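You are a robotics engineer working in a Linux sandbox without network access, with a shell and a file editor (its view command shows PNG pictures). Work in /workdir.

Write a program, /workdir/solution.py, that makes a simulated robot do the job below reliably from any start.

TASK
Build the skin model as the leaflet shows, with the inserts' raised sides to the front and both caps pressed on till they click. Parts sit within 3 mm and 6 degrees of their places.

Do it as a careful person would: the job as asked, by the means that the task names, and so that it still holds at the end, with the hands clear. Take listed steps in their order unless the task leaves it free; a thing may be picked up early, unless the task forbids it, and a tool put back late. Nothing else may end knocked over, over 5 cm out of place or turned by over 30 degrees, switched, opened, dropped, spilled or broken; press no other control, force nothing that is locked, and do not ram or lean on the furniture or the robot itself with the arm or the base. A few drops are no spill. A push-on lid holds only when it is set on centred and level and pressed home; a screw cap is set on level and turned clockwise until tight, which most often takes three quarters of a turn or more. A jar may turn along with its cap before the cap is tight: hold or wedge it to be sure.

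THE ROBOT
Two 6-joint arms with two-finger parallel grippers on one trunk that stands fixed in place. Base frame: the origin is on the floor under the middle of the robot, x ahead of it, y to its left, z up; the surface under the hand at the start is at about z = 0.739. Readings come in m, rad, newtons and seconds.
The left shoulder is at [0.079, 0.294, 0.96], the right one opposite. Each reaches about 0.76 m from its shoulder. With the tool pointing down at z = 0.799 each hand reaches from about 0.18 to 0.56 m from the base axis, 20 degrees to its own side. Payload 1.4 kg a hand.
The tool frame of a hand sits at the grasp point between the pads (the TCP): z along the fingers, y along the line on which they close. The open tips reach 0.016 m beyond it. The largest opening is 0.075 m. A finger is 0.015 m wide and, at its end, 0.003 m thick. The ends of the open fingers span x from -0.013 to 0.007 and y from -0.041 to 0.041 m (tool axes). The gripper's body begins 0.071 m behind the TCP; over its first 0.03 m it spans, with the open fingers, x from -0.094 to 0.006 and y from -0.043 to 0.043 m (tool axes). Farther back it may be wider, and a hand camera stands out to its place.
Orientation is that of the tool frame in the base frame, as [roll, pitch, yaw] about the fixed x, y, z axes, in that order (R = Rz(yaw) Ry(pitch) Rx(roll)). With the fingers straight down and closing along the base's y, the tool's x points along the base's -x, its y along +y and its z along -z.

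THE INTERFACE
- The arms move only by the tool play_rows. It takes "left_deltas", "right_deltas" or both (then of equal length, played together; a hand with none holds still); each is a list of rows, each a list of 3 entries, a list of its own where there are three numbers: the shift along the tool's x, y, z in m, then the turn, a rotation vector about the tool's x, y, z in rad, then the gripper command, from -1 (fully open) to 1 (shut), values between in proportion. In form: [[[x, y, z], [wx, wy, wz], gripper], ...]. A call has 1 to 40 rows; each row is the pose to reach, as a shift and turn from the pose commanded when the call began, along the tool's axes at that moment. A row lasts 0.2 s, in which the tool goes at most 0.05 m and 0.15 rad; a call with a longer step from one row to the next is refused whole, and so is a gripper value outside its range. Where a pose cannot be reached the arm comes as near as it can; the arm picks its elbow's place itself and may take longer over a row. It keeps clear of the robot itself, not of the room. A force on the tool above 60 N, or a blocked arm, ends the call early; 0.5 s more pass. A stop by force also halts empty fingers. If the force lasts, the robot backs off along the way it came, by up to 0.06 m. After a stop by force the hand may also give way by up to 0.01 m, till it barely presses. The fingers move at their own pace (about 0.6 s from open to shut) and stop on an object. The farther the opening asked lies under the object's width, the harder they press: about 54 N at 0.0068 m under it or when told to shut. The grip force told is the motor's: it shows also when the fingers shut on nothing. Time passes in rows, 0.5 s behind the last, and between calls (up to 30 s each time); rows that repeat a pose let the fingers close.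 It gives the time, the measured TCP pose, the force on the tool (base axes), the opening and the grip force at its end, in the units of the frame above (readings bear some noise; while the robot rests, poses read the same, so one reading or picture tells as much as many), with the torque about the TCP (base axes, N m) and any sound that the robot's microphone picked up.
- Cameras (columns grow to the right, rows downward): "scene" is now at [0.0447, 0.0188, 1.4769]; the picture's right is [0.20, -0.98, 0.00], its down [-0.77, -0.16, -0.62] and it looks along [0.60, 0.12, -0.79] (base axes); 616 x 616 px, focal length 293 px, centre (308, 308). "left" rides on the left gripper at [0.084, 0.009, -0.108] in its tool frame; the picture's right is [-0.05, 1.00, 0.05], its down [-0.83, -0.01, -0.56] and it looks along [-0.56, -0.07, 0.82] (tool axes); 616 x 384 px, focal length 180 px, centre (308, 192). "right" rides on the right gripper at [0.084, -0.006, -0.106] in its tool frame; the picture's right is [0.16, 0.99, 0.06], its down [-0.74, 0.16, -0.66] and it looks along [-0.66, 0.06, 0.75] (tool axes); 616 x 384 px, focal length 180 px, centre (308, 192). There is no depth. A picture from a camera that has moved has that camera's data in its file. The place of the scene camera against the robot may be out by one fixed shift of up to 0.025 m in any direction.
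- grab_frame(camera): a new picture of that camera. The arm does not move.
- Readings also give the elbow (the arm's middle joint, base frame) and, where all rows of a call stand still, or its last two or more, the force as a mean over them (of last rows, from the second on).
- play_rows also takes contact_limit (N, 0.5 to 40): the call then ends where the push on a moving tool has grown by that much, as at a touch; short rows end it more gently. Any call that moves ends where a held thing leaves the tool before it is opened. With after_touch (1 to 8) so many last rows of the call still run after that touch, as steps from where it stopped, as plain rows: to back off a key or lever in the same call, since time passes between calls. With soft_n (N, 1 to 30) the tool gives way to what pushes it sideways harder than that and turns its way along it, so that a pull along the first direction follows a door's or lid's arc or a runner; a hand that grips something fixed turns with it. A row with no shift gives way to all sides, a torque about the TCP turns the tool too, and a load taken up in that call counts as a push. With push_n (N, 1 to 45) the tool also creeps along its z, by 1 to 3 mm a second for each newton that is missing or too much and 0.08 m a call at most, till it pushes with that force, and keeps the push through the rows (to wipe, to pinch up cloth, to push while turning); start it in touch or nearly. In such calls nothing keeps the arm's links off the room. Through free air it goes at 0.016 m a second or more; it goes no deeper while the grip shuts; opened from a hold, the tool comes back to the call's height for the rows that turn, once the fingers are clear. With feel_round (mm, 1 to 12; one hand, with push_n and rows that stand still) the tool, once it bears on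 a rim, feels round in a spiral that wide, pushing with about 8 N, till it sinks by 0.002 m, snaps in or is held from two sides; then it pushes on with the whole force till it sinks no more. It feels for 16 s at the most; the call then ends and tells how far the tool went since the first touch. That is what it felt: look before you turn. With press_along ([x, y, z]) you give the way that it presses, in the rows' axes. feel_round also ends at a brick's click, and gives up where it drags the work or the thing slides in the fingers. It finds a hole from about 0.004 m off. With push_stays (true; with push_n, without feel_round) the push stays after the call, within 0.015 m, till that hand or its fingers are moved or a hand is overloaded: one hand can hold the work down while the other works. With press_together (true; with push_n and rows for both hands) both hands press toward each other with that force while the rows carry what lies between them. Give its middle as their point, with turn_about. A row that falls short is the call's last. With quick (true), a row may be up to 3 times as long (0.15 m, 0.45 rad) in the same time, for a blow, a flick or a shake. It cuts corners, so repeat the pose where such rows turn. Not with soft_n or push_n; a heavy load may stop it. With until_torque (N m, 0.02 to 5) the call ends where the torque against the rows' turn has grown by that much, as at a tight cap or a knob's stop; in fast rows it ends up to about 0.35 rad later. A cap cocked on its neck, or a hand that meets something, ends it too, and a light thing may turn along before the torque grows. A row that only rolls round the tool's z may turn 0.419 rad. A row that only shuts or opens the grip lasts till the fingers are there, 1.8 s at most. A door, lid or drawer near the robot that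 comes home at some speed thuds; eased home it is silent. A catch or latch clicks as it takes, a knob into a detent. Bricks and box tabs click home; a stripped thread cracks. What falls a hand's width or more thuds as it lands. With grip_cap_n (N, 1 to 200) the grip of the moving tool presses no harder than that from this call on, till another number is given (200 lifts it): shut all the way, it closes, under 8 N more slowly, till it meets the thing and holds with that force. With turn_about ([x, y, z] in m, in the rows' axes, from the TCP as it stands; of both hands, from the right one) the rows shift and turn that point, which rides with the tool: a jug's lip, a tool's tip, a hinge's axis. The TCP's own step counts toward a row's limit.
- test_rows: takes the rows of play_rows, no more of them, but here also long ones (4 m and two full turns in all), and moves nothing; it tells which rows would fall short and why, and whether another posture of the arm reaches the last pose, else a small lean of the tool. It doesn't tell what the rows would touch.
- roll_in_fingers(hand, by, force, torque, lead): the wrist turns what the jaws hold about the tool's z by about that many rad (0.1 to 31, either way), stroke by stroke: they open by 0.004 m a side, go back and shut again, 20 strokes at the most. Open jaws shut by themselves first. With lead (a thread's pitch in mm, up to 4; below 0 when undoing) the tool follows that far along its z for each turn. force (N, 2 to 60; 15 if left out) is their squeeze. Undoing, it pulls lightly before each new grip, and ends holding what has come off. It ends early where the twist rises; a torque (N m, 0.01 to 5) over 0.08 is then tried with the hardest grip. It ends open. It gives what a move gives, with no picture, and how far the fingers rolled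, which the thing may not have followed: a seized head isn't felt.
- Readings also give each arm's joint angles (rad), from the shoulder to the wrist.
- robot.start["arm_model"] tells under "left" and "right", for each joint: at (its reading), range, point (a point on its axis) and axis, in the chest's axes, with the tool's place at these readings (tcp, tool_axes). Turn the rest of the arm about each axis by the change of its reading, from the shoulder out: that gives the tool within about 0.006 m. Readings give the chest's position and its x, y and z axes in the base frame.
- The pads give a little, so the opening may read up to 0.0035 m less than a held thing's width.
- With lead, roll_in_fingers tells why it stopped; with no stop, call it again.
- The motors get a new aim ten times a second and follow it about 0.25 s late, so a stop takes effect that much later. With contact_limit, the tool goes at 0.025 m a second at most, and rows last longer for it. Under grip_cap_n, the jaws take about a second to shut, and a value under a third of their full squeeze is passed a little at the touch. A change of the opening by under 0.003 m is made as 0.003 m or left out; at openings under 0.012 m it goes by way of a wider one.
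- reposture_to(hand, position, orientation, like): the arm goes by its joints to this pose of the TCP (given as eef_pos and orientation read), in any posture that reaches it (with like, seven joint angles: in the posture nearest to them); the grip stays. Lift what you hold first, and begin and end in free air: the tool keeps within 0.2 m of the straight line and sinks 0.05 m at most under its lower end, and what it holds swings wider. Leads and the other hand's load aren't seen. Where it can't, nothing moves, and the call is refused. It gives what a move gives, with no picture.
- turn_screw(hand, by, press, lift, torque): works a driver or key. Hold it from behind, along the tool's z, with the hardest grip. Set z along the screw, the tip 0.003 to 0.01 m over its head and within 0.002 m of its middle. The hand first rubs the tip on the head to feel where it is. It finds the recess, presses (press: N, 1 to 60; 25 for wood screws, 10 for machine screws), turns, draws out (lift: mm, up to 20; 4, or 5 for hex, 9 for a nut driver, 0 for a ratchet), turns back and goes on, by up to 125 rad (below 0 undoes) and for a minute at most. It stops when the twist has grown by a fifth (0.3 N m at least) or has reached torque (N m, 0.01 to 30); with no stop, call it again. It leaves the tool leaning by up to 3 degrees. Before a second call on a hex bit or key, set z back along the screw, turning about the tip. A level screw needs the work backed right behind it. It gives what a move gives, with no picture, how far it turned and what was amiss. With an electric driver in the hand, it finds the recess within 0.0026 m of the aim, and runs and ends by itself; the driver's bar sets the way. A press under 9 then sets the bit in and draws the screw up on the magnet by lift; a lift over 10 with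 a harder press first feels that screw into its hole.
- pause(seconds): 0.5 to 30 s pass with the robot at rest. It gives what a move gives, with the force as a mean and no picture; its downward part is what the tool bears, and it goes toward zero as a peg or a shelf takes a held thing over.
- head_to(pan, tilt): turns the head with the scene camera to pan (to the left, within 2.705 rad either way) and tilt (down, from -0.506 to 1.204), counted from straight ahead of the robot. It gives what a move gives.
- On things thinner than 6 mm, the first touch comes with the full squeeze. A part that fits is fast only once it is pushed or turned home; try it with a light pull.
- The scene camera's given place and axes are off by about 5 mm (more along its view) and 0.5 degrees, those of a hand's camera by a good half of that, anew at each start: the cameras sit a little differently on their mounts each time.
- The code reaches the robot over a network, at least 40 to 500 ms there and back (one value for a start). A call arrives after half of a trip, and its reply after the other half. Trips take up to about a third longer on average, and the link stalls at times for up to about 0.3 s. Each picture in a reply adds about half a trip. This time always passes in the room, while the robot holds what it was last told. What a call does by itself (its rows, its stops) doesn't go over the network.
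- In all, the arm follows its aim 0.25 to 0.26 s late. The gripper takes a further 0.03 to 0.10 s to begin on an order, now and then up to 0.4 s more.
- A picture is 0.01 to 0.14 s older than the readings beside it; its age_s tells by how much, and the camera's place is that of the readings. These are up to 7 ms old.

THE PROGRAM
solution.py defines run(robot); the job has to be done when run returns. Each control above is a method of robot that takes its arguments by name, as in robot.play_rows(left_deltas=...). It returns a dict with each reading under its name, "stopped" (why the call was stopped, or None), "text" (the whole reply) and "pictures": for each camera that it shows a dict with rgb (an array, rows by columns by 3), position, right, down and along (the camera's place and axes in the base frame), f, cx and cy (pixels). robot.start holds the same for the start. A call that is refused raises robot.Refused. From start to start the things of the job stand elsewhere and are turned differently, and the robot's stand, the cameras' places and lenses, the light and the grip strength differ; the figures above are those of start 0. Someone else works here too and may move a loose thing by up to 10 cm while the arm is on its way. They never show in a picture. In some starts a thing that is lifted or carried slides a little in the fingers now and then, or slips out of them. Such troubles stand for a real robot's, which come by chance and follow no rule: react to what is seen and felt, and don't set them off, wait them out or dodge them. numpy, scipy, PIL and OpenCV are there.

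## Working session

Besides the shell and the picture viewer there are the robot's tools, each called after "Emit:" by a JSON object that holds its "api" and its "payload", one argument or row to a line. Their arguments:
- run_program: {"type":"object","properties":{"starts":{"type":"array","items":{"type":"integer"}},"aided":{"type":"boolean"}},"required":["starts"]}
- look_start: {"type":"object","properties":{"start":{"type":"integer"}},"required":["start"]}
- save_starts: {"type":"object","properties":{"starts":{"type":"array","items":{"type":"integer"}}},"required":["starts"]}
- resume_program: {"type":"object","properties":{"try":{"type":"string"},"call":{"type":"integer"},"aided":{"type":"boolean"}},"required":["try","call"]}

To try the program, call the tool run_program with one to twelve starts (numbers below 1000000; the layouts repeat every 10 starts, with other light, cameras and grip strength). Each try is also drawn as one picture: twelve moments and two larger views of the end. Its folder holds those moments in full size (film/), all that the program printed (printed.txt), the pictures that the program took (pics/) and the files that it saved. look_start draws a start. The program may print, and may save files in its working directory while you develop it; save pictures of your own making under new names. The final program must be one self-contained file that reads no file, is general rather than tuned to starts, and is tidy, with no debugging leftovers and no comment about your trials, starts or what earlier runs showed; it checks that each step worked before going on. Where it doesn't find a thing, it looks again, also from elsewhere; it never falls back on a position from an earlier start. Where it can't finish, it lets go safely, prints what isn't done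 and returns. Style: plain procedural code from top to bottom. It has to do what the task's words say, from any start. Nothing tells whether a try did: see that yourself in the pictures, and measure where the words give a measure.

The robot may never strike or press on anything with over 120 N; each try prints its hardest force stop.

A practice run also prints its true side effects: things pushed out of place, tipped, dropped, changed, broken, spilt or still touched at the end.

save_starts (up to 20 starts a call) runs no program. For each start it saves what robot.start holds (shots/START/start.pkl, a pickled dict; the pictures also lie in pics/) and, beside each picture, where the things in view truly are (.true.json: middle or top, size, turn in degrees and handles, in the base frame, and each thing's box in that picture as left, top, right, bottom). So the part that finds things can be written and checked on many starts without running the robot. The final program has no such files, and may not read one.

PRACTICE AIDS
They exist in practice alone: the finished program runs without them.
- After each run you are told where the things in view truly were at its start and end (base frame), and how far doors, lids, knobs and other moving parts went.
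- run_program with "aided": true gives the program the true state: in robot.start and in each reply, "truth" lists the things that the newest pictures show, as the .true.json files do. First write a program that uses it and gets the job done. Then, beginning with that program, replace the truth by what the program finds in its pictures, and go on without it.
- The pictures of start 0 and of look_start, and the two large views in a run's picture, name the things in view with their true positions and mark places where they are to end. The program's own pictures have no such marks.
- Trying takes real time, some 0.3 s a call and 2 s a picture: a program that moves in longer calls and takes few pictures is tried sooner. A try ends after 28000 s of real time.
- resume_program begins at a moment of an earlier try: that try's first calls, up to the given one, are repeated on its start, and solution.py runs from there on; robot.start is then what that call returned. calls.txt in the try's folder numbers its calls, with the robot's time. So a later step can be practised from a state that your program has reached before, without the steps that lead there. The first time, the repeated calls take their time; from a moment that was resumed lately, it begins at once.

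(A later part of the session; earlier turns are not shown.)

```bash
cd /workdir && ls src dev && wc -l src/*.py
```

```text
dev:
armerr.py
armerr2.py
build.py
bundle.py
calib.py
calls.py
carry1.py
col.py
dbg.py
drop1.py
drops.py
ed.py
elbow.py
ev.py
ex1.py
ex2.py
ex3.py
ex4.py
ex5.py
exbase.py
faces.py
faces2.py
fing.py
gal.py
held.py
kin.py
kin0.py
lib.py
lines.py
logpics.py
mk.py
ov.py
pnp0.py
reach.py
rec.sh
relief.py
replay.py
shapes0.py
sheet.py
show.py
st.sh
t1.py
tfind.py
tfind2.py
tfind3.py
thandy.py
tips.py
tips2.py
tjudge.py
tplan.py
truth.py
tseat.py
tshots.py
tsize.py
tstand.py
ttop.py
ttrack.py
vis0.py

src:
a_geom.py
b_parts.py
c_arm.py
d_belief.py
e_see.py
f_find.py
g_move.py
h_look.py
i_handle.py
j_build.py
   90 src/a_geom.py
  144 src/b_parts.py
   39 src/c_arm.py
  153 src/d_belief.py
  237 src/e_see.py
  217 src/f_find.py
  200 src/g_move.py
  175 src/h_look.py
  258 src/i_handle.py
  163 src/j_build.py
 1676 total
```

```bash
cd /workdir && cat src/h_look.py src/j_build.py
```

```text
# ---------------------------------------------------------------- looking

TRAY_BORDER = 45 * MM


def seat(w, name, height=None):
    """Where a part belongs, or the pose straight over that with its underside at this height of the stand."""
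    x, y, z = SEAT[name]
    base = 'dermis' if name in INSERTS else 'stand'
    place = np.array([x, y, (z if height is None else height) - (SEAT[base][2] if base in SEAT else 0)])
    return where(w, base) @ pose(place * MM * scale(w))


def mouth(name):
    """The height at which a part meets what guides it."""
    if name in INSERTS:
        return SEAT['epidermis'][2]
    return SEAT['left hair'][2] + HAIR_TOP if name == 'epidermis' else PIN_TOP


def offset(w, name):
    """How far a part is off its seat: sideways at the worse end, and upward."""
    T = inverse(seat(w, name)) @ where(w, name)
    arm = 0 if name in CAPS else 10 * MM if name in INSERTS else 45 * MM
    return norm(T[:2, 3]) + arm * abs(heading(T)), T[2, 3]


def look(w, camera):
    """Takes a picture and follows the known parts in it."""
    picture = w.robot.grab_frame(camera=camera)['pictures'][camera]
    view = make_view(camera + ' camera', picture)
    if view.camera not in w.local:
        believe(w, view.camera, None, camera_pose(picture), spread(12, 0.7))
    view.seen = track(w, view, [name for name in known(w) if name in w.sure])
    return view


def believe_seated(w, name):
    believe(w, name, 'stand', inverse(where(w, 'stand')) @ seat(w, name), spread(0.5, 1))


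def slot_filled(w, view, name):
    """Whether an insert shows its pattern in its slot, and its colour on top but not standing out over it."""
    T = inverse(where(w, view.camera)) @ seat(w, name)
    points = apply(T, box(-6, 6, 0, 10.5, 37, 38) * MM * scale(w))
    on_top, behind = pixels(likeness(view, name), project(view, points)).reshape(2, 2, 2).mean((0, 2))
    return on_top - behind > 0.5 and pattern(w, view, name, T, screens(w, view.camera, name)) > 0


def on_seat(w, view, name):
    """Searches a picture for a part in its seat, or hanging on the way into it; tells whether it was found."""
    if 'stand' not in w.sure:
        return False
    if name in INSERTS and slot_filled(w, view, name):
        believe_seated(w, name)
        return True
    found = []
    for height in np.arange(SEAT[name][2], mouth(name), 12):
        T = inverse(where(w, 'stand')) @ seat(w, name, height)
        doubt = spread((0.25, 0.25, 4), 0.7 if height == SEAT[name][2] else (2, 2, 0.7))
        trial = copy_of(w)
        believe(trial, name, 'stand', T, doubt)
        solids = screens(trial, view.camera, name)
        fit = match(trial, view, name, solids)
        if (sound(fit) and fit.surprise < 4.5 and fit.colour > 0.4
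                and (inverse(seat(w, name)) @ where(w, view.camera) @ fit.pose)[2, 3] > -3 * MM
                and (name not in INSERTS or pattern(w, view, name, fit.pose, solids) > 0)):
            found.append((worth(fit) + 0.1 * (height == SEAT[name][2]), T, doubt, fit))
    if found:
        _, T, doubt, fit = max(found, key=lambda one: one[0])
        believe(w, name, 'stand', T, doubt)
        accept(w, fit)
    return bool(found)


def nearer_hand(place):
    return 'left' if place[1] > 0.02 else 'right'


def viewpoint(w, hand, place, swing, height):
    """A pose from which the hand's camera sees a place just under the fingertips."""
    yaw = 0.6 * bearing(hand, place) + swing
    heights, points = relief(w, None, 10 * MM), gripper_points(WIDEST)
    for pitch in np.arange(0 if norm(place - SHOULDER[hand]) < 0.33 else 15, 46, 5) * DEG:
        T = pointing(place + turn(yaw * UP) @ [0.5 * height, 0, height], yaw, pitch)
        T = shifted(z=max(0, lift_needed(heights, T, points) + 15 * MM)) @ T
        if reachable(w, hand, shifted(z=STROKE) @ T, 0.05):
            break
    return within_reach(w, hand, T)


def look_at(w, hand, place, swing=0., height=55 * MM):
    make_way(w, hand, place)
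    travel(w, hand, viewpoint(w, hand, place, swing, height))
    if w.grip[hand] > -1:
        grip(w, hand, WIDEST)
    return look(w, hand)


def spot(w, view, names, toppled):
    """Searches a picture from afar for these parts."""
    for name in names:
        if name not in w.local and find(w, view, name, toppled=toppled):
            unsettle(w, name, 2)
            if not small(name):
                w.sure.add(name)


def seek(w, names, toppled=True):
    """Searches for parts with the head's camera, and for what that does not show with the hands' cameras."""
    for hand in HANDS:
        park(w, hand)
    overview = look(w, 'scene')
    spot(w, overview, names, toppled)
    for x, y in product((0.56, 0.36), (0.36, -0.24, 0.06, -0.42, 0.52)):
        if any(name not in w.local for name in names):
            place = np.array([x, y, table_height(w)])
            spot(w, look_at(w, nearer_hand(place), place, height=0.16), names, toppled)
    return overview


def locate(w, name):
    """Makes sure from close by where a part lies and how it is turned."""
    for swing in np.array([0, 15, -15, 30, -30, 0, 45, -45, 0, 20]) * DEG:
        if name not in w.local:
            seek(w, [name])
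        if name not in w.local:
            break
        place, before = middle(w, name), where(w, name)
        view = look_at(w, nearer_hand(place), place, swing)
        if name in SEAT and norm((place - seat(w, name)[:3, 3])[:2]) < 0.05 and on_seat(w, view, name):
            return
        if view.seen.get(name) and (name in CAPS or name in w.parent.values()
                                    or pattern(w, view, name, where(w, name, view.camera), []) > 0):
            return
        w.sure.discard(name)
        if not (find(w, view, name, place) or find(w, view, name, place, 0.14)):
            forget(w, name)
        elif (norm(middle(w, name) - place) < 0.04
              and np.diag(inverse(before) @ where(w, name))[2 * (name in CAPS):].min() > np.cos(30 * DEG)):
            w.sure.add(name)
            return
    raise Mishap(f'the {name} was not found')


def free_room(w, view):
    """A map of how far each spot of the table is from the trays and from things that are not of the kit."""
    kit = np.zeros(view.rgb.shape[:2], np.float32)
    for name in known(w):
        kit[patch(view, apply(where(w, name, view.camera), 1.1 * SHAPE[name].skin))] = 1
    _, s, v, kit = cv2.split(from_above(w, view, np.dstack([view.hsv, kit]), 0))
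    bare = (kit > 0) | ((s < np.median(s) + 0.2) & (v > 0.5 * np.median(v)))
    room = cv2.distanceTransform(cv2.medianBlur(np.uint8(bare), 3), cv2.DIST_L2, 3) * CELL
    for group in (LAYERS[:3], LAYERS[3:] + INSERTS + CAPS):
        points = [apply(where(w, name), SHAPE[name].corners)[:, :2] for name in group if name in w.local]
        if points:
            centre, size, angle = cv2.minAreaRect(np.float32(np.concatenate(points)))
            on_tray = apply(turned(z=-angle * DEG), GRID - (*centre, 0))[..., :2]
            room = np.minimum(room, (np.abs(on_tray) - np.array(size) / 2).max(2) - TRAY_BORDER)
    return room


def survey(w):
    """Finds the parts, and learns how the hands' cameras sit."""
    for hand in HANDS:
        fit = match(w, make_view(hand + ' camera', w.robot.start['pictures'][hand]), 'fingers')
        if sound(fit):
            accept(w, fit)
    w.robot.head_to(pan=0.1, tilt=0.95)
    overview = seek(w, PARTS, toppled=False)
    for hand in HANDS:
        places = [middle(w, name) for name in known(w) if name == 'stand' or nearer_hand(middle(w, name)) == hand]
        if places:
            look_at(w, hand, np.mean(places, axis=0), height=0.13)
    w.room = free_room(w, overview)
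# ---------------------------------------------------------------- building

def watch(w, hand, name):
    """Puts a hand beside the stand so that its camera sees the work near the picture's side."""
    side, T = SIDE[hand], where(w, 'stand')
    if small(name):
        away = 0.18 - 0.45 * side * SEAT[name][0] * MM
    else:
        away = max(0.195, 0.12 + (-side * apply(inverse(w.local[name]), gripper_points(0))[:, 0]).max())
    goal = T @ pointing((-side * (away + w.elbow_room), 0.015, 0.105), np.pi / 2 - side * 15 * DEG, 25 * DEG)
    goal = shifted(z=max(0, lift_needed(relief(w, None, 10 * MM), goal, gripper_points(0)) + 10 * MM)) @ goal
    if norm(goal[:3, 3] - where(w, hand)[:3, 3]) > 12 * MM:
        travel(w, hand, goal)
    if w.grip[hand] < 0.5:
        grip(w, hand, 14 * MM)


def inspect(w, hand, name, doubt):
    """Looks at the held part and the stand with both hands' cameras; tells whether the part was made out."""
    unsettle(w, name, doubt)
    unsettle(w, 'stand', doubt ** 1.5)
    views = [look(w, hand), look(w, OTHER[hand])]
    if not any(view.seen.get(part) for view in views for part in ('stand',) + LAYERS if part != name
               and 'stand' in (part, w.parent.get(part))):
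        w.sure.discard('stand')
        raise Mishap('the stand is not where it was')
    return any(view.seen.get(name) for view in views)


def line_up(w, hand, name):
    """Brings the held part just over its way in."""
    if not (inspect(w, hand, name, 1) or inspect(w, hand, name, 3)):
        raise Mishap(f'the {name} has shifted in the fingers')
    for allowed in (1.2, 1.2, 1.5, 1.5, 2, 2.5):
        if not reachable(w, hand, tool_for(w, hand, name, mouth(name) + 6)):
            break
        for learn in (1, 0.6):
            come_down(w, hand, tool_for(w, hand, name, mouth(name) + 6), learn=learn)
        if not inspect(w, hand, name, 0.2):
            raise Mishap(f'the {name} has shifted in the fingers')
        if offset(w, name)[0] < allowed * MM:
            return
    raise Mishap(f'the {name} could not be lined up')


def sunk(w, name):
    """How far a part has gone into what guides it."""
    return (mouth(name) - SEAT[name][2]) * MM * scale(w) - offset(w, name)[1]


def enter(w, hand, name):
    """Strokes down till the part goes in, trying round about the place that was seen."""
    for attempt in range(12):
        if attempt % 3 == 0:
            line_up(w, hand, name)
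        x, y, twist = w.random.normal(size=3) * min(0.2 * attempt, 0.7)
        aside = shifted(x * MM, y * MM) @ turned(z=twist * (3 if name in INSERTS else 0.5) * DEG)
        goal = seat(w, name) @ aside @ inverse(seat(w, name)) @ tool_for(w, hand, name, mouth(name) + 6)
        come_down(w, hand, goal, deeper=(14 if small(name) else 19) * MM)
        if w.clicked or sunk(w, name) > (3 if small(name) else 6) * MM:
            inspect(w, hand, name, 0.6)
            if w.clicked or (sunk(w, name) > 2 * MM and offset(w, name)[0] < 4 * MM):
                return
        come_down(w, hand, goal, learn=0.5)
    distrust(w)
    raise Mishap(f'the {name} does not go in')


def fit_in(w, hand, name):
    """Takes the held part to the stand, lowers it into its seat and lets it go."""
    if SIDE[hand] * (where(w, hand)[1, 3] - middle(w, 'stand')[1]) > 0:
        watch(w, OTHER[hand], name)
    travel(w, hand, within_reach(w, hand, tool_for(w, hand, name, mouth(name) + 22)))
    watch(w, OTHER[hand], name)
    enter(w, hand, name)
    goal = tool_for(w, hand, name)
    if name in CAPS:
        press(w, hand, goal, 25)
    else:
        lift = lift_needed(relief(w, name, 0), goal, gripper_points(w.opening[hand] + 4 * MM)) + 2 * MM
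        move(w, hand, shifted(z=np.clip(lift, 0, offset(w, name)[1])) @ goal, pace=5 * MM)
    believe_seated(w, name)
    w.sure.discard(name)
    let_go(w, hand, 10 * MM)
    unsettle(w, 'stand', 1)
    if not on_seat(w, look(w, hand), name):
        raise Mishap(f'the {name} is not in its place')


def push_home(w, name):
    """Presses with the fingertips on a part that hangs over its seat or has not clicked."""
    top = apply(seat(w, name), SIZE[name][2] * MM * scale(w) * UP)
    hand = nearer_hand(top)
    yaw = heading(seat(w, name)) + np.pi / 2 if name in INSERTS else bearing(hand, top)
    goal = pointing(top, yaw, 5 * DEG)
    make_way(w, hand, top)
    grip(w, hand, (7 if name in CAPS else 13) * MM)
    travel(w, hand, shifted(z=offset(w, name)[1] + 15 * MM) @ goal)
    come_down(w, hand, shifted(z=offset(w, name)[1] + 5 * MM) @ goal)
    press(w, hand, goal, 60 if name in CAPS else 10)
    rise(w, hand, 30 * MM)
    locate(w, name)


def home(w, name):
    return w.parent[name] == 'stand' and (w.clicked if name in CAPS else offset(w, name)[1] < 2.5 * MM)


def empty_hands(w):
    """Sets down what the hands hold where it was taken from."""
    for hand in HANDS:
        if held_by(w, hand):
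            put(w, hand, held_by(w, hand), w.taken_from)


def step(w, name):
    """Fits one part, with fresh tries after a mishap; tells whether it is in its place."""
    w.clicked, tries_in_this_hold = False, 0
    for _ in range(6):
        try:
            if tries_in_this_hold != 1 or 'stand' not in w.sure or not holder(w, name):
                tries_in_this_hold = 0
                empty_hands(w)
                bring_stand(w)
                fetch(w, name)
            if holder(w, name):
                w.clicked, tries_in_this_hold = False, tries_in_this_hold + 1
                fit_in(w, holder(w, name), name)
            if not home(w, name):
                push_home(w, name)
            if home(w, name):
                w.sure = w.sure - {name} if small(name) else w.sure | {name}
                return True
        except (Mishap, w.robot.Refused) as mishap:
            print(f'Trying again: {mishap}.')
    return False


def clear_hands(w):
    for action in (empty_hands, empty_hands, lambda w: park(w, 'left'), lambda w: park(w, 'right')):
        try:
            action(w)
        except (Mishap, w.robot.Refused) as mishap:
            print(f'While clearing the hands, {mishap}.')


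def build(w, missing):
    """Works through the leaflet's stages. A part that fails is tried again after the others of its stage."""
    for stage in STAGES:
        for name in stage * 2:
            if name in missing and step(w, name):
                missing.remove(name)
        if any(name in missing for name in stage):
            break
    clear_hands(w)
    print(f'Not fitted: {", ".join(missing)}.' if missing else 'The skin model is built.')


def run(robot):
    w = new_world(robot)
    take_over_arms(w)
    survey(w)
    build(w, [name for stage in STAGES for name in stage])
```

```bash
cd /workdir && cat src/g_move.py src/i_handle.py
```

```text
# ---------------------------------------------------------------- moving
# Friction keeps each joint short of its command and lets it jump in small moves. So every precise
# move is the same stroke from above; how far the joints lag at its end is learnt and allowed for.

STROKE = 25 * MM
RUN_UP = np.array([-12, -36, -12, 12, -15, -20]) / 1000
RISING = np.array([0, -24, -12, 11, 0, 0]) / 1000
USUAL_LAG = np.array([3, 8, 7, -7, 4, 4]) / 1000
PULLING_LAG = np.array([0, -8, 8, -4, 0, 0]) / 1000
ROOM_TO_CORRECT = np.array([0.05, 0.05, 0.22, 0.05, 0.05, 0.05])
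STIFFNESS = np.array([80, 80, 80, 10, 10, 10])
PARKED = {hand: pointing((0.25, 0.5 * SIDE[hand], 0.98), 0, 0) for hand in HANDS}


def take_over_arms(w):
    w.command, w.clicked, w.elbow_room = dict(w.joints), False, 0.
    w.grip, w.lag = dict.fromkeys(HANDS, -1.), dict.fromkeys(HANDS, USUAL_LAG)


def as_read(w, hand, T):
    """The joint readings at which the tool truly has this pose."""
    return joints_for(hand, T @ inverse(w.local[hand])) - w.numbers[hand + ' joints']


def reachable(w, hand, T, spare=0.):
    joints = as_read(w, hand, T)
    return (np.minimum(joints - JOINT_LOW, JOINT_HIGH - joints) > spare).all()


def bearing(hand, place):
    return np.arctan2(place[1] - SHOULDER[hand][1], place[0] - SHOULDER[hand][0])


def within_reach(w, hand, T):
    """The pose, drawn toward the shoulder as far as the elbow needs."""
    inward = pose(5 * MM * unit((SHOULDER[hand] - T[:3, 3]) * [1, 1, 0]))
    for _ in range(40):
        if as_read(w, hand, T)[2] > JOINT_LOW[2] - 0.08:
            break
        T = inward @ T
    return T


def cells(points):
    return tuple(np.clip(((points[:, :2] - GRID[0, 0, :2]) / CELL).round().astype(int), 0, np.array(GRID.shape[:2]) - 1).T)


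def relief(w, without, margin):
    """A map of how high the table and the parts on it reach, widened by a margin."""
    heights = np.full(GRID.shape[:2], table_height(w), np.float32)
    for name in apart_from(w, without):
        if not holder(w, name):
            points = apply(where(w, name), SHAPE[name].skin * scale(w))
            np.maximum.at(heights, cells(points), np.float32(points[:, 2]))
    heights = cv2.morphologyEx(heights, cv2.MORPH_CLOSE, np.ones((3, 3)))
    width = 2 * round(margin / CELL) + 1
    return cv2.dilate(heights, cv2.getStructuringElement(cv2.MORPH_ELLIPSE, (width, width)))


def gripper_points(opening):
    return np.concatenate([points + [0, share * opening, 0] for points, share in GRIPPER_SKIN])


def lift_needed(heights, T, points):
    points = apply(T, points)
    return (heights[cells(points)] - points[:, 2]).max()


def regain(w, hand):
    """After a move that ended early, commands the arm to where it stands."""
    w.command[hand], w.lag[hand] = w.joints[hand], USUAL_LAG
    T = tool_at(hand, w.command[hand])[0]
    try:
        read(w, w.robot.reposture_to(hand=hand, position=T[:3, 3].tolist(),
                                     orientation=Rotation.from_matrix(T[:3, :3]).as_euler('xyz').tolist()))
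    except w.robot.Refused:
        pass


def in_rows(hand, start, commands):
    """The commands within the joints' ranges, with more put between those too far apart for one row."""
    rows = [start]
    for command in np.clip(commands, JOINT_LOW - OVERRUN, JOINT_HIGH + OVERRUN.min()):
        six = to_six(inverse(tool_at(hand, rows[-1])[0]) @ tool_at(hand, command)[0])
        rows += list(np.linspace(rows[-1], command, int(max(norm(six[:3]) / 0.04, norm(six[3:]) / 0.12)) + 2)[1:])
    return rows[1:]


def play(w, hand, commands):
    """Plays commanded joint angles as rows, and checks that a held part is still in the fingers."""
    before, opening, load, failed = w.joints[hand], w.opening[hand], held_by(w, hand), False
    commands = in_rows(hand, w.command[hand], commands)
    for first in range(0, len(commands), 40):
        batch = commands[first:first + 40]
        back = inverse(tool_at(hand, w.command[hand])[0])
        steps = [to_six(back @ tool_at(hand, command)[0]).tolist() for command in batch]
        reply = w.robot.play_rows(**{hand + '_deltas': [[six[:3], six[3:], w.grip[hand]] for six in steps]})
        read(w, reply)
        w.command[hand] = batch[-1]
        w.clicked |= any(word in reply['text'].partition('heard')[2] for word in ('snap', 'click'))
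        failed = reply['stopped'] or 'out of reach' in reply['text']
        if failed:
            w.elbow_room = min(w.elbow_room + 12 * MM * ('other arm' in reply['text']), 50 * MM)
            regain(w, hand)
            break
    shake(w, hand, 0.02 + norm(commands - w.lag[hand] - before).max() / 1.5 + norm(w.joints[hand] - before) / 0.3)
    if load and w.opening[hand] < 0.5 * opening:
        lose(w, load)
        w.lag[hand] = USUAL_LAG
        raise Mishap(f'the {load} slipped out of the fingers')
    if failed:
        raise Mishap(f'the {hand} arm did not get where it was sent')


def grip(w, hand, opening):
    w.grip[hand] = float(np.clip(1 - 2 * opening / WIDEST, -1, 1))
    play(w, hand, [w.command[hand]] * 3)


def line(hand, start, end, pace):
    """Joint angles that take the tool straight from start to end, by about pace in a row."""
    one, two = tool_at(hand, start)[0][:3, 3], tool_at(hand, end)[0][:3, 3]
    rows = int(max(norm(two - one) / pace, norm((end - start) * [1, 1, 0.6, 1, 1, 1]) / 0.08)) + 1
    commands = []
    for share in np.arange(1, rows + 1) / rows:
        share = (share + share * share * (3 - 2 * share)) / 2
        T = tool_at(hand, start + share * (end - start))[0]
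        T[:3, 3] = one + share * (two - one)
        commands.append(joints_for(hand, T))
    return commands


def route(w, hand, goals, pace, rising):
    commands = [w.command[hand]]
    for goal in goals:
        commands += line(hand, commands[-1], as_read(w, hand, goal) + w.lag[hand] + rising * RISING, pace)
    return commands


def move(w, hand, goal, pace=10 * MM, rising=False):
    commands = route(w, hand, [goal], pace, rising)
    play(w, hand, commands[1:] + commands[-1:])


def rise(w, hand, height):
    move(w, hand, within_reach(w, hand, shifted(z=height) @ where(w, hand)), 8 * MM, rising=True)


def come_down(w, hand, goal, by_way_of=(), deeper=0., learn=1.):
    """The stroke down to a pose. It may go on deeper, into touch; then it teaches nothing about the lag."""
    top, half, end = (as_read(w, hand, within_reach(w, hand, shifted(z=height) @ goal)) + w.lag[hand]
                      for height in (STROKE, STROKE / 2, -deeper))
    commands = route(w, hand, by_way_of, 22 * MM, True)
    commands += line(hand, commands[-1], top + RUN_UP, 13 * MM)
    commands += [top + RUN_UP, (top + RUN_UP + half) / 2, half]
    commands += list(np.linspace(half, end, int((STROKE / 2 + deeper) / (5 * MM)) + 2)[1:])
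    play(w, hand, commands[1:] + [end])
    if not deeper:
        w.lag[hand] = w.lag[hand] + learn * (np.clip(end - w.joints[hand], -0.15, 0.15) - w.lag[hand])


def press(w, hand, goal, most):
    """Presses straight down at a pose with a force that grows to so many newtons, or till a click."""
    joints = as_read(w, hand, goal)
    T, twists = tool_at(hand, joints)
    give = twists.T @ np.r_[-UP, np.cross(UP, T[:3, 3])] / STIFFNESS
    for force in range(5, most + 1, 5):
        clicked, command = w.clicked, joints + w.lag[hand] + force * give
        play(w, hand, [*np.linspace(w.command[hand], command, 5)[1:], command])
        off = (where(w, hand) - goal)[:3, 3]
        if clicked or norm(off[:2]) > 8 * MM or off[2] < -(4 + force / 4) * MM:
            break
    play(w, hand, np.linspace(w.command[hand], joints + w.lag[hand], 10)[1:])


def travel(w, hand, goal):
    """Takes the hand to a pose, as high above the straight way as the things on the table need."""
    load, start = held_by(w, hand), where(w, hand)
    points = gripper_points(w.opening[hand])
    for name in known(w):
        if load and load in (name, w.parent[name]):
            points = np.r_[points, apply(where(w, name, hand), SHAPE[name].skin * scale(w))]
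    heights = np.maximum(relief(w, load, 15 * MM), table_height(w) + 15 * MM)
    way = line(hand, joints_for(hand, start), joints_for(hand, goal), 10 * MM)
    needs = np.array([lift_needed(heights, tool_at(hand, joints)[0], points) for joints in way]) + 15 * MM
    shares = np.arange(1, len(way) + 1) / len(way)
    lifts = [(first, max(((needs - first * (1 - shares)) / shares).max(), STROKE)) for first in np.arange(0, 0.2, 0.01)]
    first, last = min(lifts, key=sum)
    come_down(w, hand, goal, [within_reach(w, hand, shifted(z=first) @ start), within_reach(w, hand, shifted(z=last) @ goal)])


def park(w, hand):
    if norm(where(w, hand)[:3, 3] - PARKED[hand][:3, 3]) > 0.04:
        travel(w, hand, PARKED[hand])


def make_way(w, hand, place, room=0.24):
    """Sends the other hand off if it is where this one has to work."""
    if SIDE[hand] * (place[1] - where(w, OTHER[hand])[1, 3]) < room:
        park(w, OTHER[hand])
# ---------------------------------------------------------------- picking up and putting down
# A plan names a hand, its hold (the tool's pose in the part's frame), the opening and the width to be gripped.

def holds(w, hand, name, T):
    """The holds in which a part can be fitted, best first, and the width between the fingers."""
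    if name in LAYERS:
        xs, z, pitches = {'muscle': ((16, 28), 4.5, (24, 19)), 'fat': ((4, 20, -14), 6, (14, 22, 7)),
                          'dermis': ((-14, 15), 14, (10, 20, 0)), 'epidermis': ((0, 12, -12, 24), 3, (10, 18, 2))}[name]
        tips, yaws, width = [(x * SIDE[hand], 0, z) for x in xs], [0 if hand == 'left' else 180], 2 * SIZE[name][1]
    elif name in INSERTS:
        tips, yaws, pitches, width = [(0, 0.5, 21)], [90], (18, 25, 10, 32, 39), 2 * SIZE[name][0]
    else:
        yaws = (bearing(hand, T[:3, 3]) - heading(T)) / DEG + np.array([0, 30, -30, 60, -60, 90])
        tips, pitches, width = [(0, 0, 2)], (10, 17, 24, 31), 2 * SIZE[name][0]
    size = MM * scale(w)
    return [pointing(np.array(tip) * size, yaw * DEG, pitch * DEG)
            for tip, yaw, pitch in product(tips, yaws, pitches)], width * size


def tool_for(w, hand, name, height=None, hold=None):
    """The tool's pose that has the part over its seat."""
    T, hold = seat(w, name, height), inverse(w.local[name]) if hold is None else hold
    if name in CAPS:
        T = T @ turned(z=wrap(bearing(hand, T[:3, 3]) + np.pi - heading(T @ hold)))
    return T @ hold


def workable(w, hand, T, spare=0.):
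    """Whether the arm can make its stroke down to this pose, clear of the beam that carries the arms."""
    if not all(reachable(w, hand, shifted(z=height) @ T, spare) for height in (0, STROKE)):
        return False
    x, _, z = apply(T, BODY).T
    return not ((x < 0.135) & (z > 0.8) & (z < 0.91)).any()


def plan_pick(w, name, T, spare=0., heights=None):
    """A plan by which a part that stands like T can be taken and then fitted."""
    if tilt(T) > 30 * DEG:
        return None
    heights = relief(w, name, 2.5 * MM) if heights is None else heights
    first = nearer_hand(T[:3, 3])
    for hand, twist, slack in product((first, OTHER[first]), np.array([0, 4, -4, 8, -8, 12, -12]) * DEG, (24, 12)):
        poses, width = holds(w, hand, name, T)
        for hold in poses:
            tips = pose(apply(hold, TIP * UP))
            hold = tips @ turned(z=twist) @ inverse(tips) @ hold
            if (workable(w, hand, T @ hold, spare)
                    and workable(w, hand, tool_for(w, hand, name, mouth(name) + 10, hold), ROOM_TO_CORRECT)
                    and lift_needed(heights, T @ hold, gripper_points(width + slack * MM)) < 2 * MM):
                return hand, hold, width + slack * MM, width + 15 * MM * abs(twist)
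    return None


def take_hold(w, hand, name, point):
    """Believes a part to be held with this point between the pads, which may have turned it square to them."""
    w.taken_from = where(w, name)
    T = where(w, name, hand)
    T[1, 3] -= apply(T, point)[1]
    askew = 0 if name == 'stand' or name in CAPS else np.arccos(min(np.abs(T[1, :3]).max(), 1)) / DEG
    believe(w, name, hand, T, spread(0.5, 0.8 + 0.6 * askew), PADS)
    unsettle(w, name, 2)


def pick(w, name, hand, hold, opening, width):
    """Takes a part by this plan and lifts it."""
    make_way(w, hand, middle(w, name))
    for _ in range(3):
        aim = where(w, name) @ hold
        travel(w, hand, within_reach(w, hand, shifted(z=32 * MM) @ aim))
        grip(w, hand, opening)
        if not look(w, hand).seen.get(name):
            w.sure.discard(name)
            raise Mishap(f'the {name} is not where it was')
        if norm((where(w, name) @ hold - aim)[:3, 3]) < 6 * MM:
            break
    for _ in range(3):
        come_down(w, hand, where(w, name) @ hold, learn=0.8)
        if norm((where(w, name) @ hold - where(w, hand))[:3, 3]) < 2 * MM:
            break
    grip(w, hand, 0)
    if not -5 * MM < w.opening[hand] - width < 3 * MM:
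        grip(w, hand, opening)
        w.sure.discard(name)
        raise Mishap(f'the fingers missed the {name}')
    take_hold(w, hand, name, apply(hold, TIP * UP))
    rise(w, hand, STROKE)


def let_go(w, hand, gap):
    """Opens the fingers by a gap and lifts them clear."""
    grip(w, hand, w.opening[hand] + gap)
    w.lag[hand] = USUAL_LAG
    rise(w, hand, 30 * MM)


def put(w, hand, name, T):
    """Sets the held part down in this pose."""
    make_way(w, hand, T[:3, 3])
    travel(w, hand, shifted(z=(25 if name == 'stand' else 15) * MM) @ T @ inverse(w.local[name]))
    unsettle(w, name, 1)
    look(w, hand)
    goal = T @ inverse(w.local[name])
    come_down(w, hand, shifted(z=8 * MM) @ goal)
    move(w, hand, goal, pace=3 * MM)
    w.lag[hand] = (w.lag[hand] + USUAL_LAG) / 2
    move(w, hand, shifted(z=-2 * MM) @ goal, pace=3 * MM)
    lay(w, name, T, spread((4, 4, 2), (1, 1, 4)))
    let_go(w, hand, 24 * MM)


def handy(T):
    """Whether both hands can work on a stand with this pose."""
    return 0.305 < T[0, 3] < 0.37 and -0.04 < T[1, 3] < 0.092 and abs(wrap(heading(T) + np.pi / 2)) < 7 * DEG


def plan_carry(w, site):
    """A plan for carrying the stand to a site by a pin, taken from the front so that the pads keep it from tipping."""
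    T, heights = where(w, 'stand'), relief(w, None, 2.5 * MM)
    height = max([80] + [SEAT[name][2] + SIZE[name][2] + 12 for name in LAYERS if w.parent.get(name) == 'stand'])
    first = nearer_hand(T[:3, 3])
    for hand, swing, pitch in product((first, OTHER[first]), (0, -15, 15, -30, 30, -50, 50), (30, 38, 46, 20)):
        pin = np.array([*PINS[hand == 'right'], min(height, PIN_TOP - 2)]) * MM * scale(w)
        hold = pointing(pin, (90 + swing) * DEG, pitch * DEG) @ shifted(z=TIP / 2)
        if (all(workable(w, hand, shifted(z=z) @ at @ hold, 0.05) for at in (T, site) for z in (0, 0.035))
                and lift_needed(heights, T @ hold, gripper_points(40 * MM)) < 0):
            return hand, hold, 40 * MM, 6 * MM * scale(w)
    return None


def bring_stand(w):
    """Carries the stand by a pin to a free place where both hands can work on it."""
    for _ in range(3):
        if 'stand' not in w.sure or not handy(where(w, 'stand')):
            locate(w, 'stand')
        T, heights = where(w, 'stand'), relief(w, 'stand', 20 * MM)
        if handy(T):
            return

        def cost(site):
            points = apply(site, SHAPE['stand'].skin * scale(w))
            return (norm(site[:2, 3] - (0.34, 0.02)) + 10 * max(0, 15 * MM - w.room[cells(points)].min())
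                    + 10 * (heights[cells(points)].max() - table_height(w)))

        site = min((shifted(x, y, table_height(w)) @ turned(z=-np.pi / 2)
                    for x in (0.32, 0.33, 0.34, 0.36) for y in np.arange(-0.02, 0.081, 0.01)), key=cost)
        plan = plan_carry(w, site)
        if plan is None:
            return
        make_way(w, plan[0], site[:3, 3])
        pick(w, 'stand', *plan)
        corner = shifted(y=max(0, 0.8 * (T[1, 3] - site[1, 3]))) @ site
        for _ in range(2):
            come_down(w, plan[0], shifted(z=35 * MM) @ T @ inverse(w.local['stand']))
        move(w, plan[0], shifted(z=35 * MM) @ corner @ inverse(w.local['stand']), rising=True)
        put(w, plan[0], 'stand', site)
        locate(w, 'stand')


def pull(w, name, distance):
    """Hooks the open fingertips behind a far layer and draws it toward its front."""
    T, size = where(w, name), np.array(SIZE[name]) * MM * scale(w)
    hand = nearer_hand(T[:3, 3])
    depth = min(size[2] - 5 * MM, 18 * MM)
    for pitch in np.arange(10, 52, 4) * DEG:
        hook = pointing((0, size[1] + 6 * MM / np.cos(pitch) + depth * np.tan(pitch), size[2] - depth), np.pi / 2, pitch)
        behind = shifted(y=5 * MM) @ hook
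        if workable(w, hand, T @ behind, 0.05):
            break
    travel(w, hand, shifted(z=STROKE) @ T @ behind)
    if not look(w, hand).seen.get(name):
        w.sure.discard(name)
        raise Mishap(f'the {name} is not where it was')
    T = where(w, name)
    come_down(w, hand, T @ behind)
    w.lag[hand] = PULLING_LAG
    move(w, hand, T @ shifted(y=-distance) @ hook, pace=6 * MM)
    end = T @ shifted(y=(inverse(T) @ where(w, hand) - hook)[1, 3])
    lay(w, name, end, spread((6, 6, 1), (0.3, 0.3, 5)))
    w.lag[hand] = USUAL_LAG
    move(w, hand, shifted(z=30 * MM) @ end @ shifted(y=5 * MM) @ behind, rising=True)


def any_holds(w, name):
    """Holds from all round a part's middle, each with the width between the fingers."""
    x, y, height = np.array(SIZE[name]) * MM * scale(w)
    ways = [(np.eye(4), 2 * y), (turned(x=np.pi / 2), height) if name in LAYERS else (turned(z=np.pi / 2), 2 * x)]
    return [(shifted(z=height / 2) @ way @ turned(y=angle * DEG) @ turned(z=roll) @ shifted(z=2 * MM - TIP), width)
            for (way, width), angle, roll in product(ways, range(0, 360, 5), (0, np.pi))]


def better_turns(name, T):
    """Turns in which to set down a part that lies like T, the most useful first.

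    Best is upright, or so nearly that it falls upright; else laid out for the next hold to do that.
    """
    def tipped(axis, short):
        return turned(*unit(np.cross(axis, UP)) * max(0, np.arccos(min(axis[2], 1)) - short * DEG)) @ pose(rotation=T[:3, :3])

    swings = [turned(z=swing * DEG) for swing in sorted(range(-160, 181, 20), key=abs)]
    if T[2, 2] > -0.5 or name in CAPS:
        facing = turned(z=-np.pi / 2 - heading(tipped(T[:3, 2], 0)))
        shorts = (0,) if T[2, 2] > 0.8 else (0, 5, 10) if name in INSERTS else (25, 40, 46, 51)
        yield from (swing @ facing @ tipped(T[:3, 2], short) for swing, short in product(swings, shorts))
    k = np.abs(T[2, :3]).argmax()
    flat = T if name in CAPS else tipped(T[:3, k] * np.sign(T[2, k]), 0)
    rolls = [(0, 90), (0, -90), (90, 0), (-90, 0), (75, 0), (-75, 0)] if flat[2, 2] < -0.94 else []
    for (x, y), swing in product(rolls + [(0, 0)], swings):
        yield swing @ flat @ turned(x * DEG, y * DEG)


def plan_rearrangement(w, name):
    """A plan for taking a part that lies badly, and a pose on the free table in which it will lie better."""
    T, heights, around = where(w, name), relief(w, name, 2.5 * MM), relief(w, name, 30 * MM)
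    rims = np.maximum(heights, table_height(w) + 10 * MM * (w.room < 15 * MM)) + 6 * MM

    def lift(hand, tool, opening, spare=0.03):
        if not workable(w, hand, tool, spare):
            return np.inf
        return max(lift_needed(heights, tool, gripper_points(opening)), lift_needed(rims, tool, BODY), 0)

    plans = [(hand, hold, width + slack * MM, width) for slack in (22, 10) for hand in HANDS
             for hold, width in any_holds(w, name) if lift(hand, T @ hold, width + slack * MM) < 2 * MM]
    sites = sorted(product((0.24, 0.28, 0.32, 0.36), (0.18, 0.24, 0.3, 0.36)), key=lambda site: norm(np.subtract(site, (0.3, 0.26))))
    for rest, (x, y), side in product(better_turns(name, T), sites, HANDS):
        goal = resting(w, name, rest, np.array([x, y * SIDE[side]]), table_height(w))
        under = cells(apply(goal, SHAPE[name].skin[::5] * scale(w)))
        next_hold = pointing((x, y * SIDE[side], table_height(w) + 8 * MM), np.arctan2(-goal[1, 2], -goal[0, 2]), 43 * DEG)
        if (w.room[under].min() > 10 * MM and around[under].max() < table_height(w) + MM
                and (goal[2, 2] > 0.5 or lift(side, next_hold, WIDEST, 0.12) < 2 * MM)):
            for plan in sorted(plans, key=lambda plan: (T @ plan[1])[2, 2] + (goal @ plan[1])[2, 2] + 20 * (plan[3] - plan[2])):
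                height = lift(side, goal @ plan[1], plan[3] + 24 * MM) if plan[0] == side else np.inf
                if height < (30 if name in CAPS else 2) * MM:
                    return plan, shifted(z=height) @ goal
    w.sure.discard(name)
    raise Mishap(f'the {name} lies where the fingers cannot take it')


def fetch(w, name):
    """Gets a part into a hand, in a hold with which it can be fitted, unless it is found on its seat."""
    for _ in range(8):
        locate(w, name)
        if w.parent[name] == 'stand':
            return
        T = where(w, name)
        plan = plan_pick(w, name, T)
        if plan:
            return pick(w, name, *plan)
        pulls = (distance for distance in np.arange(0.005, 0.2, 0.01) if name in LAYERS and T[0, 3] > 0.53
                 and plan_pick(w, name, T @ shifted(y=-distance), 0.02, np.zeros(GRID.shape[:2])))
        distance = next(pulls, None)
        if distance:
            pull(w, name, distance + 18 * MM)
        else:
            plan, goal = plan_rearrangement(w, name)
            pick(w, name, *plan)
            put(w, plan[0], name, goal)
            w.sure.discard(name)
    raise Mishap(f'the {name} could not be taken')
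```

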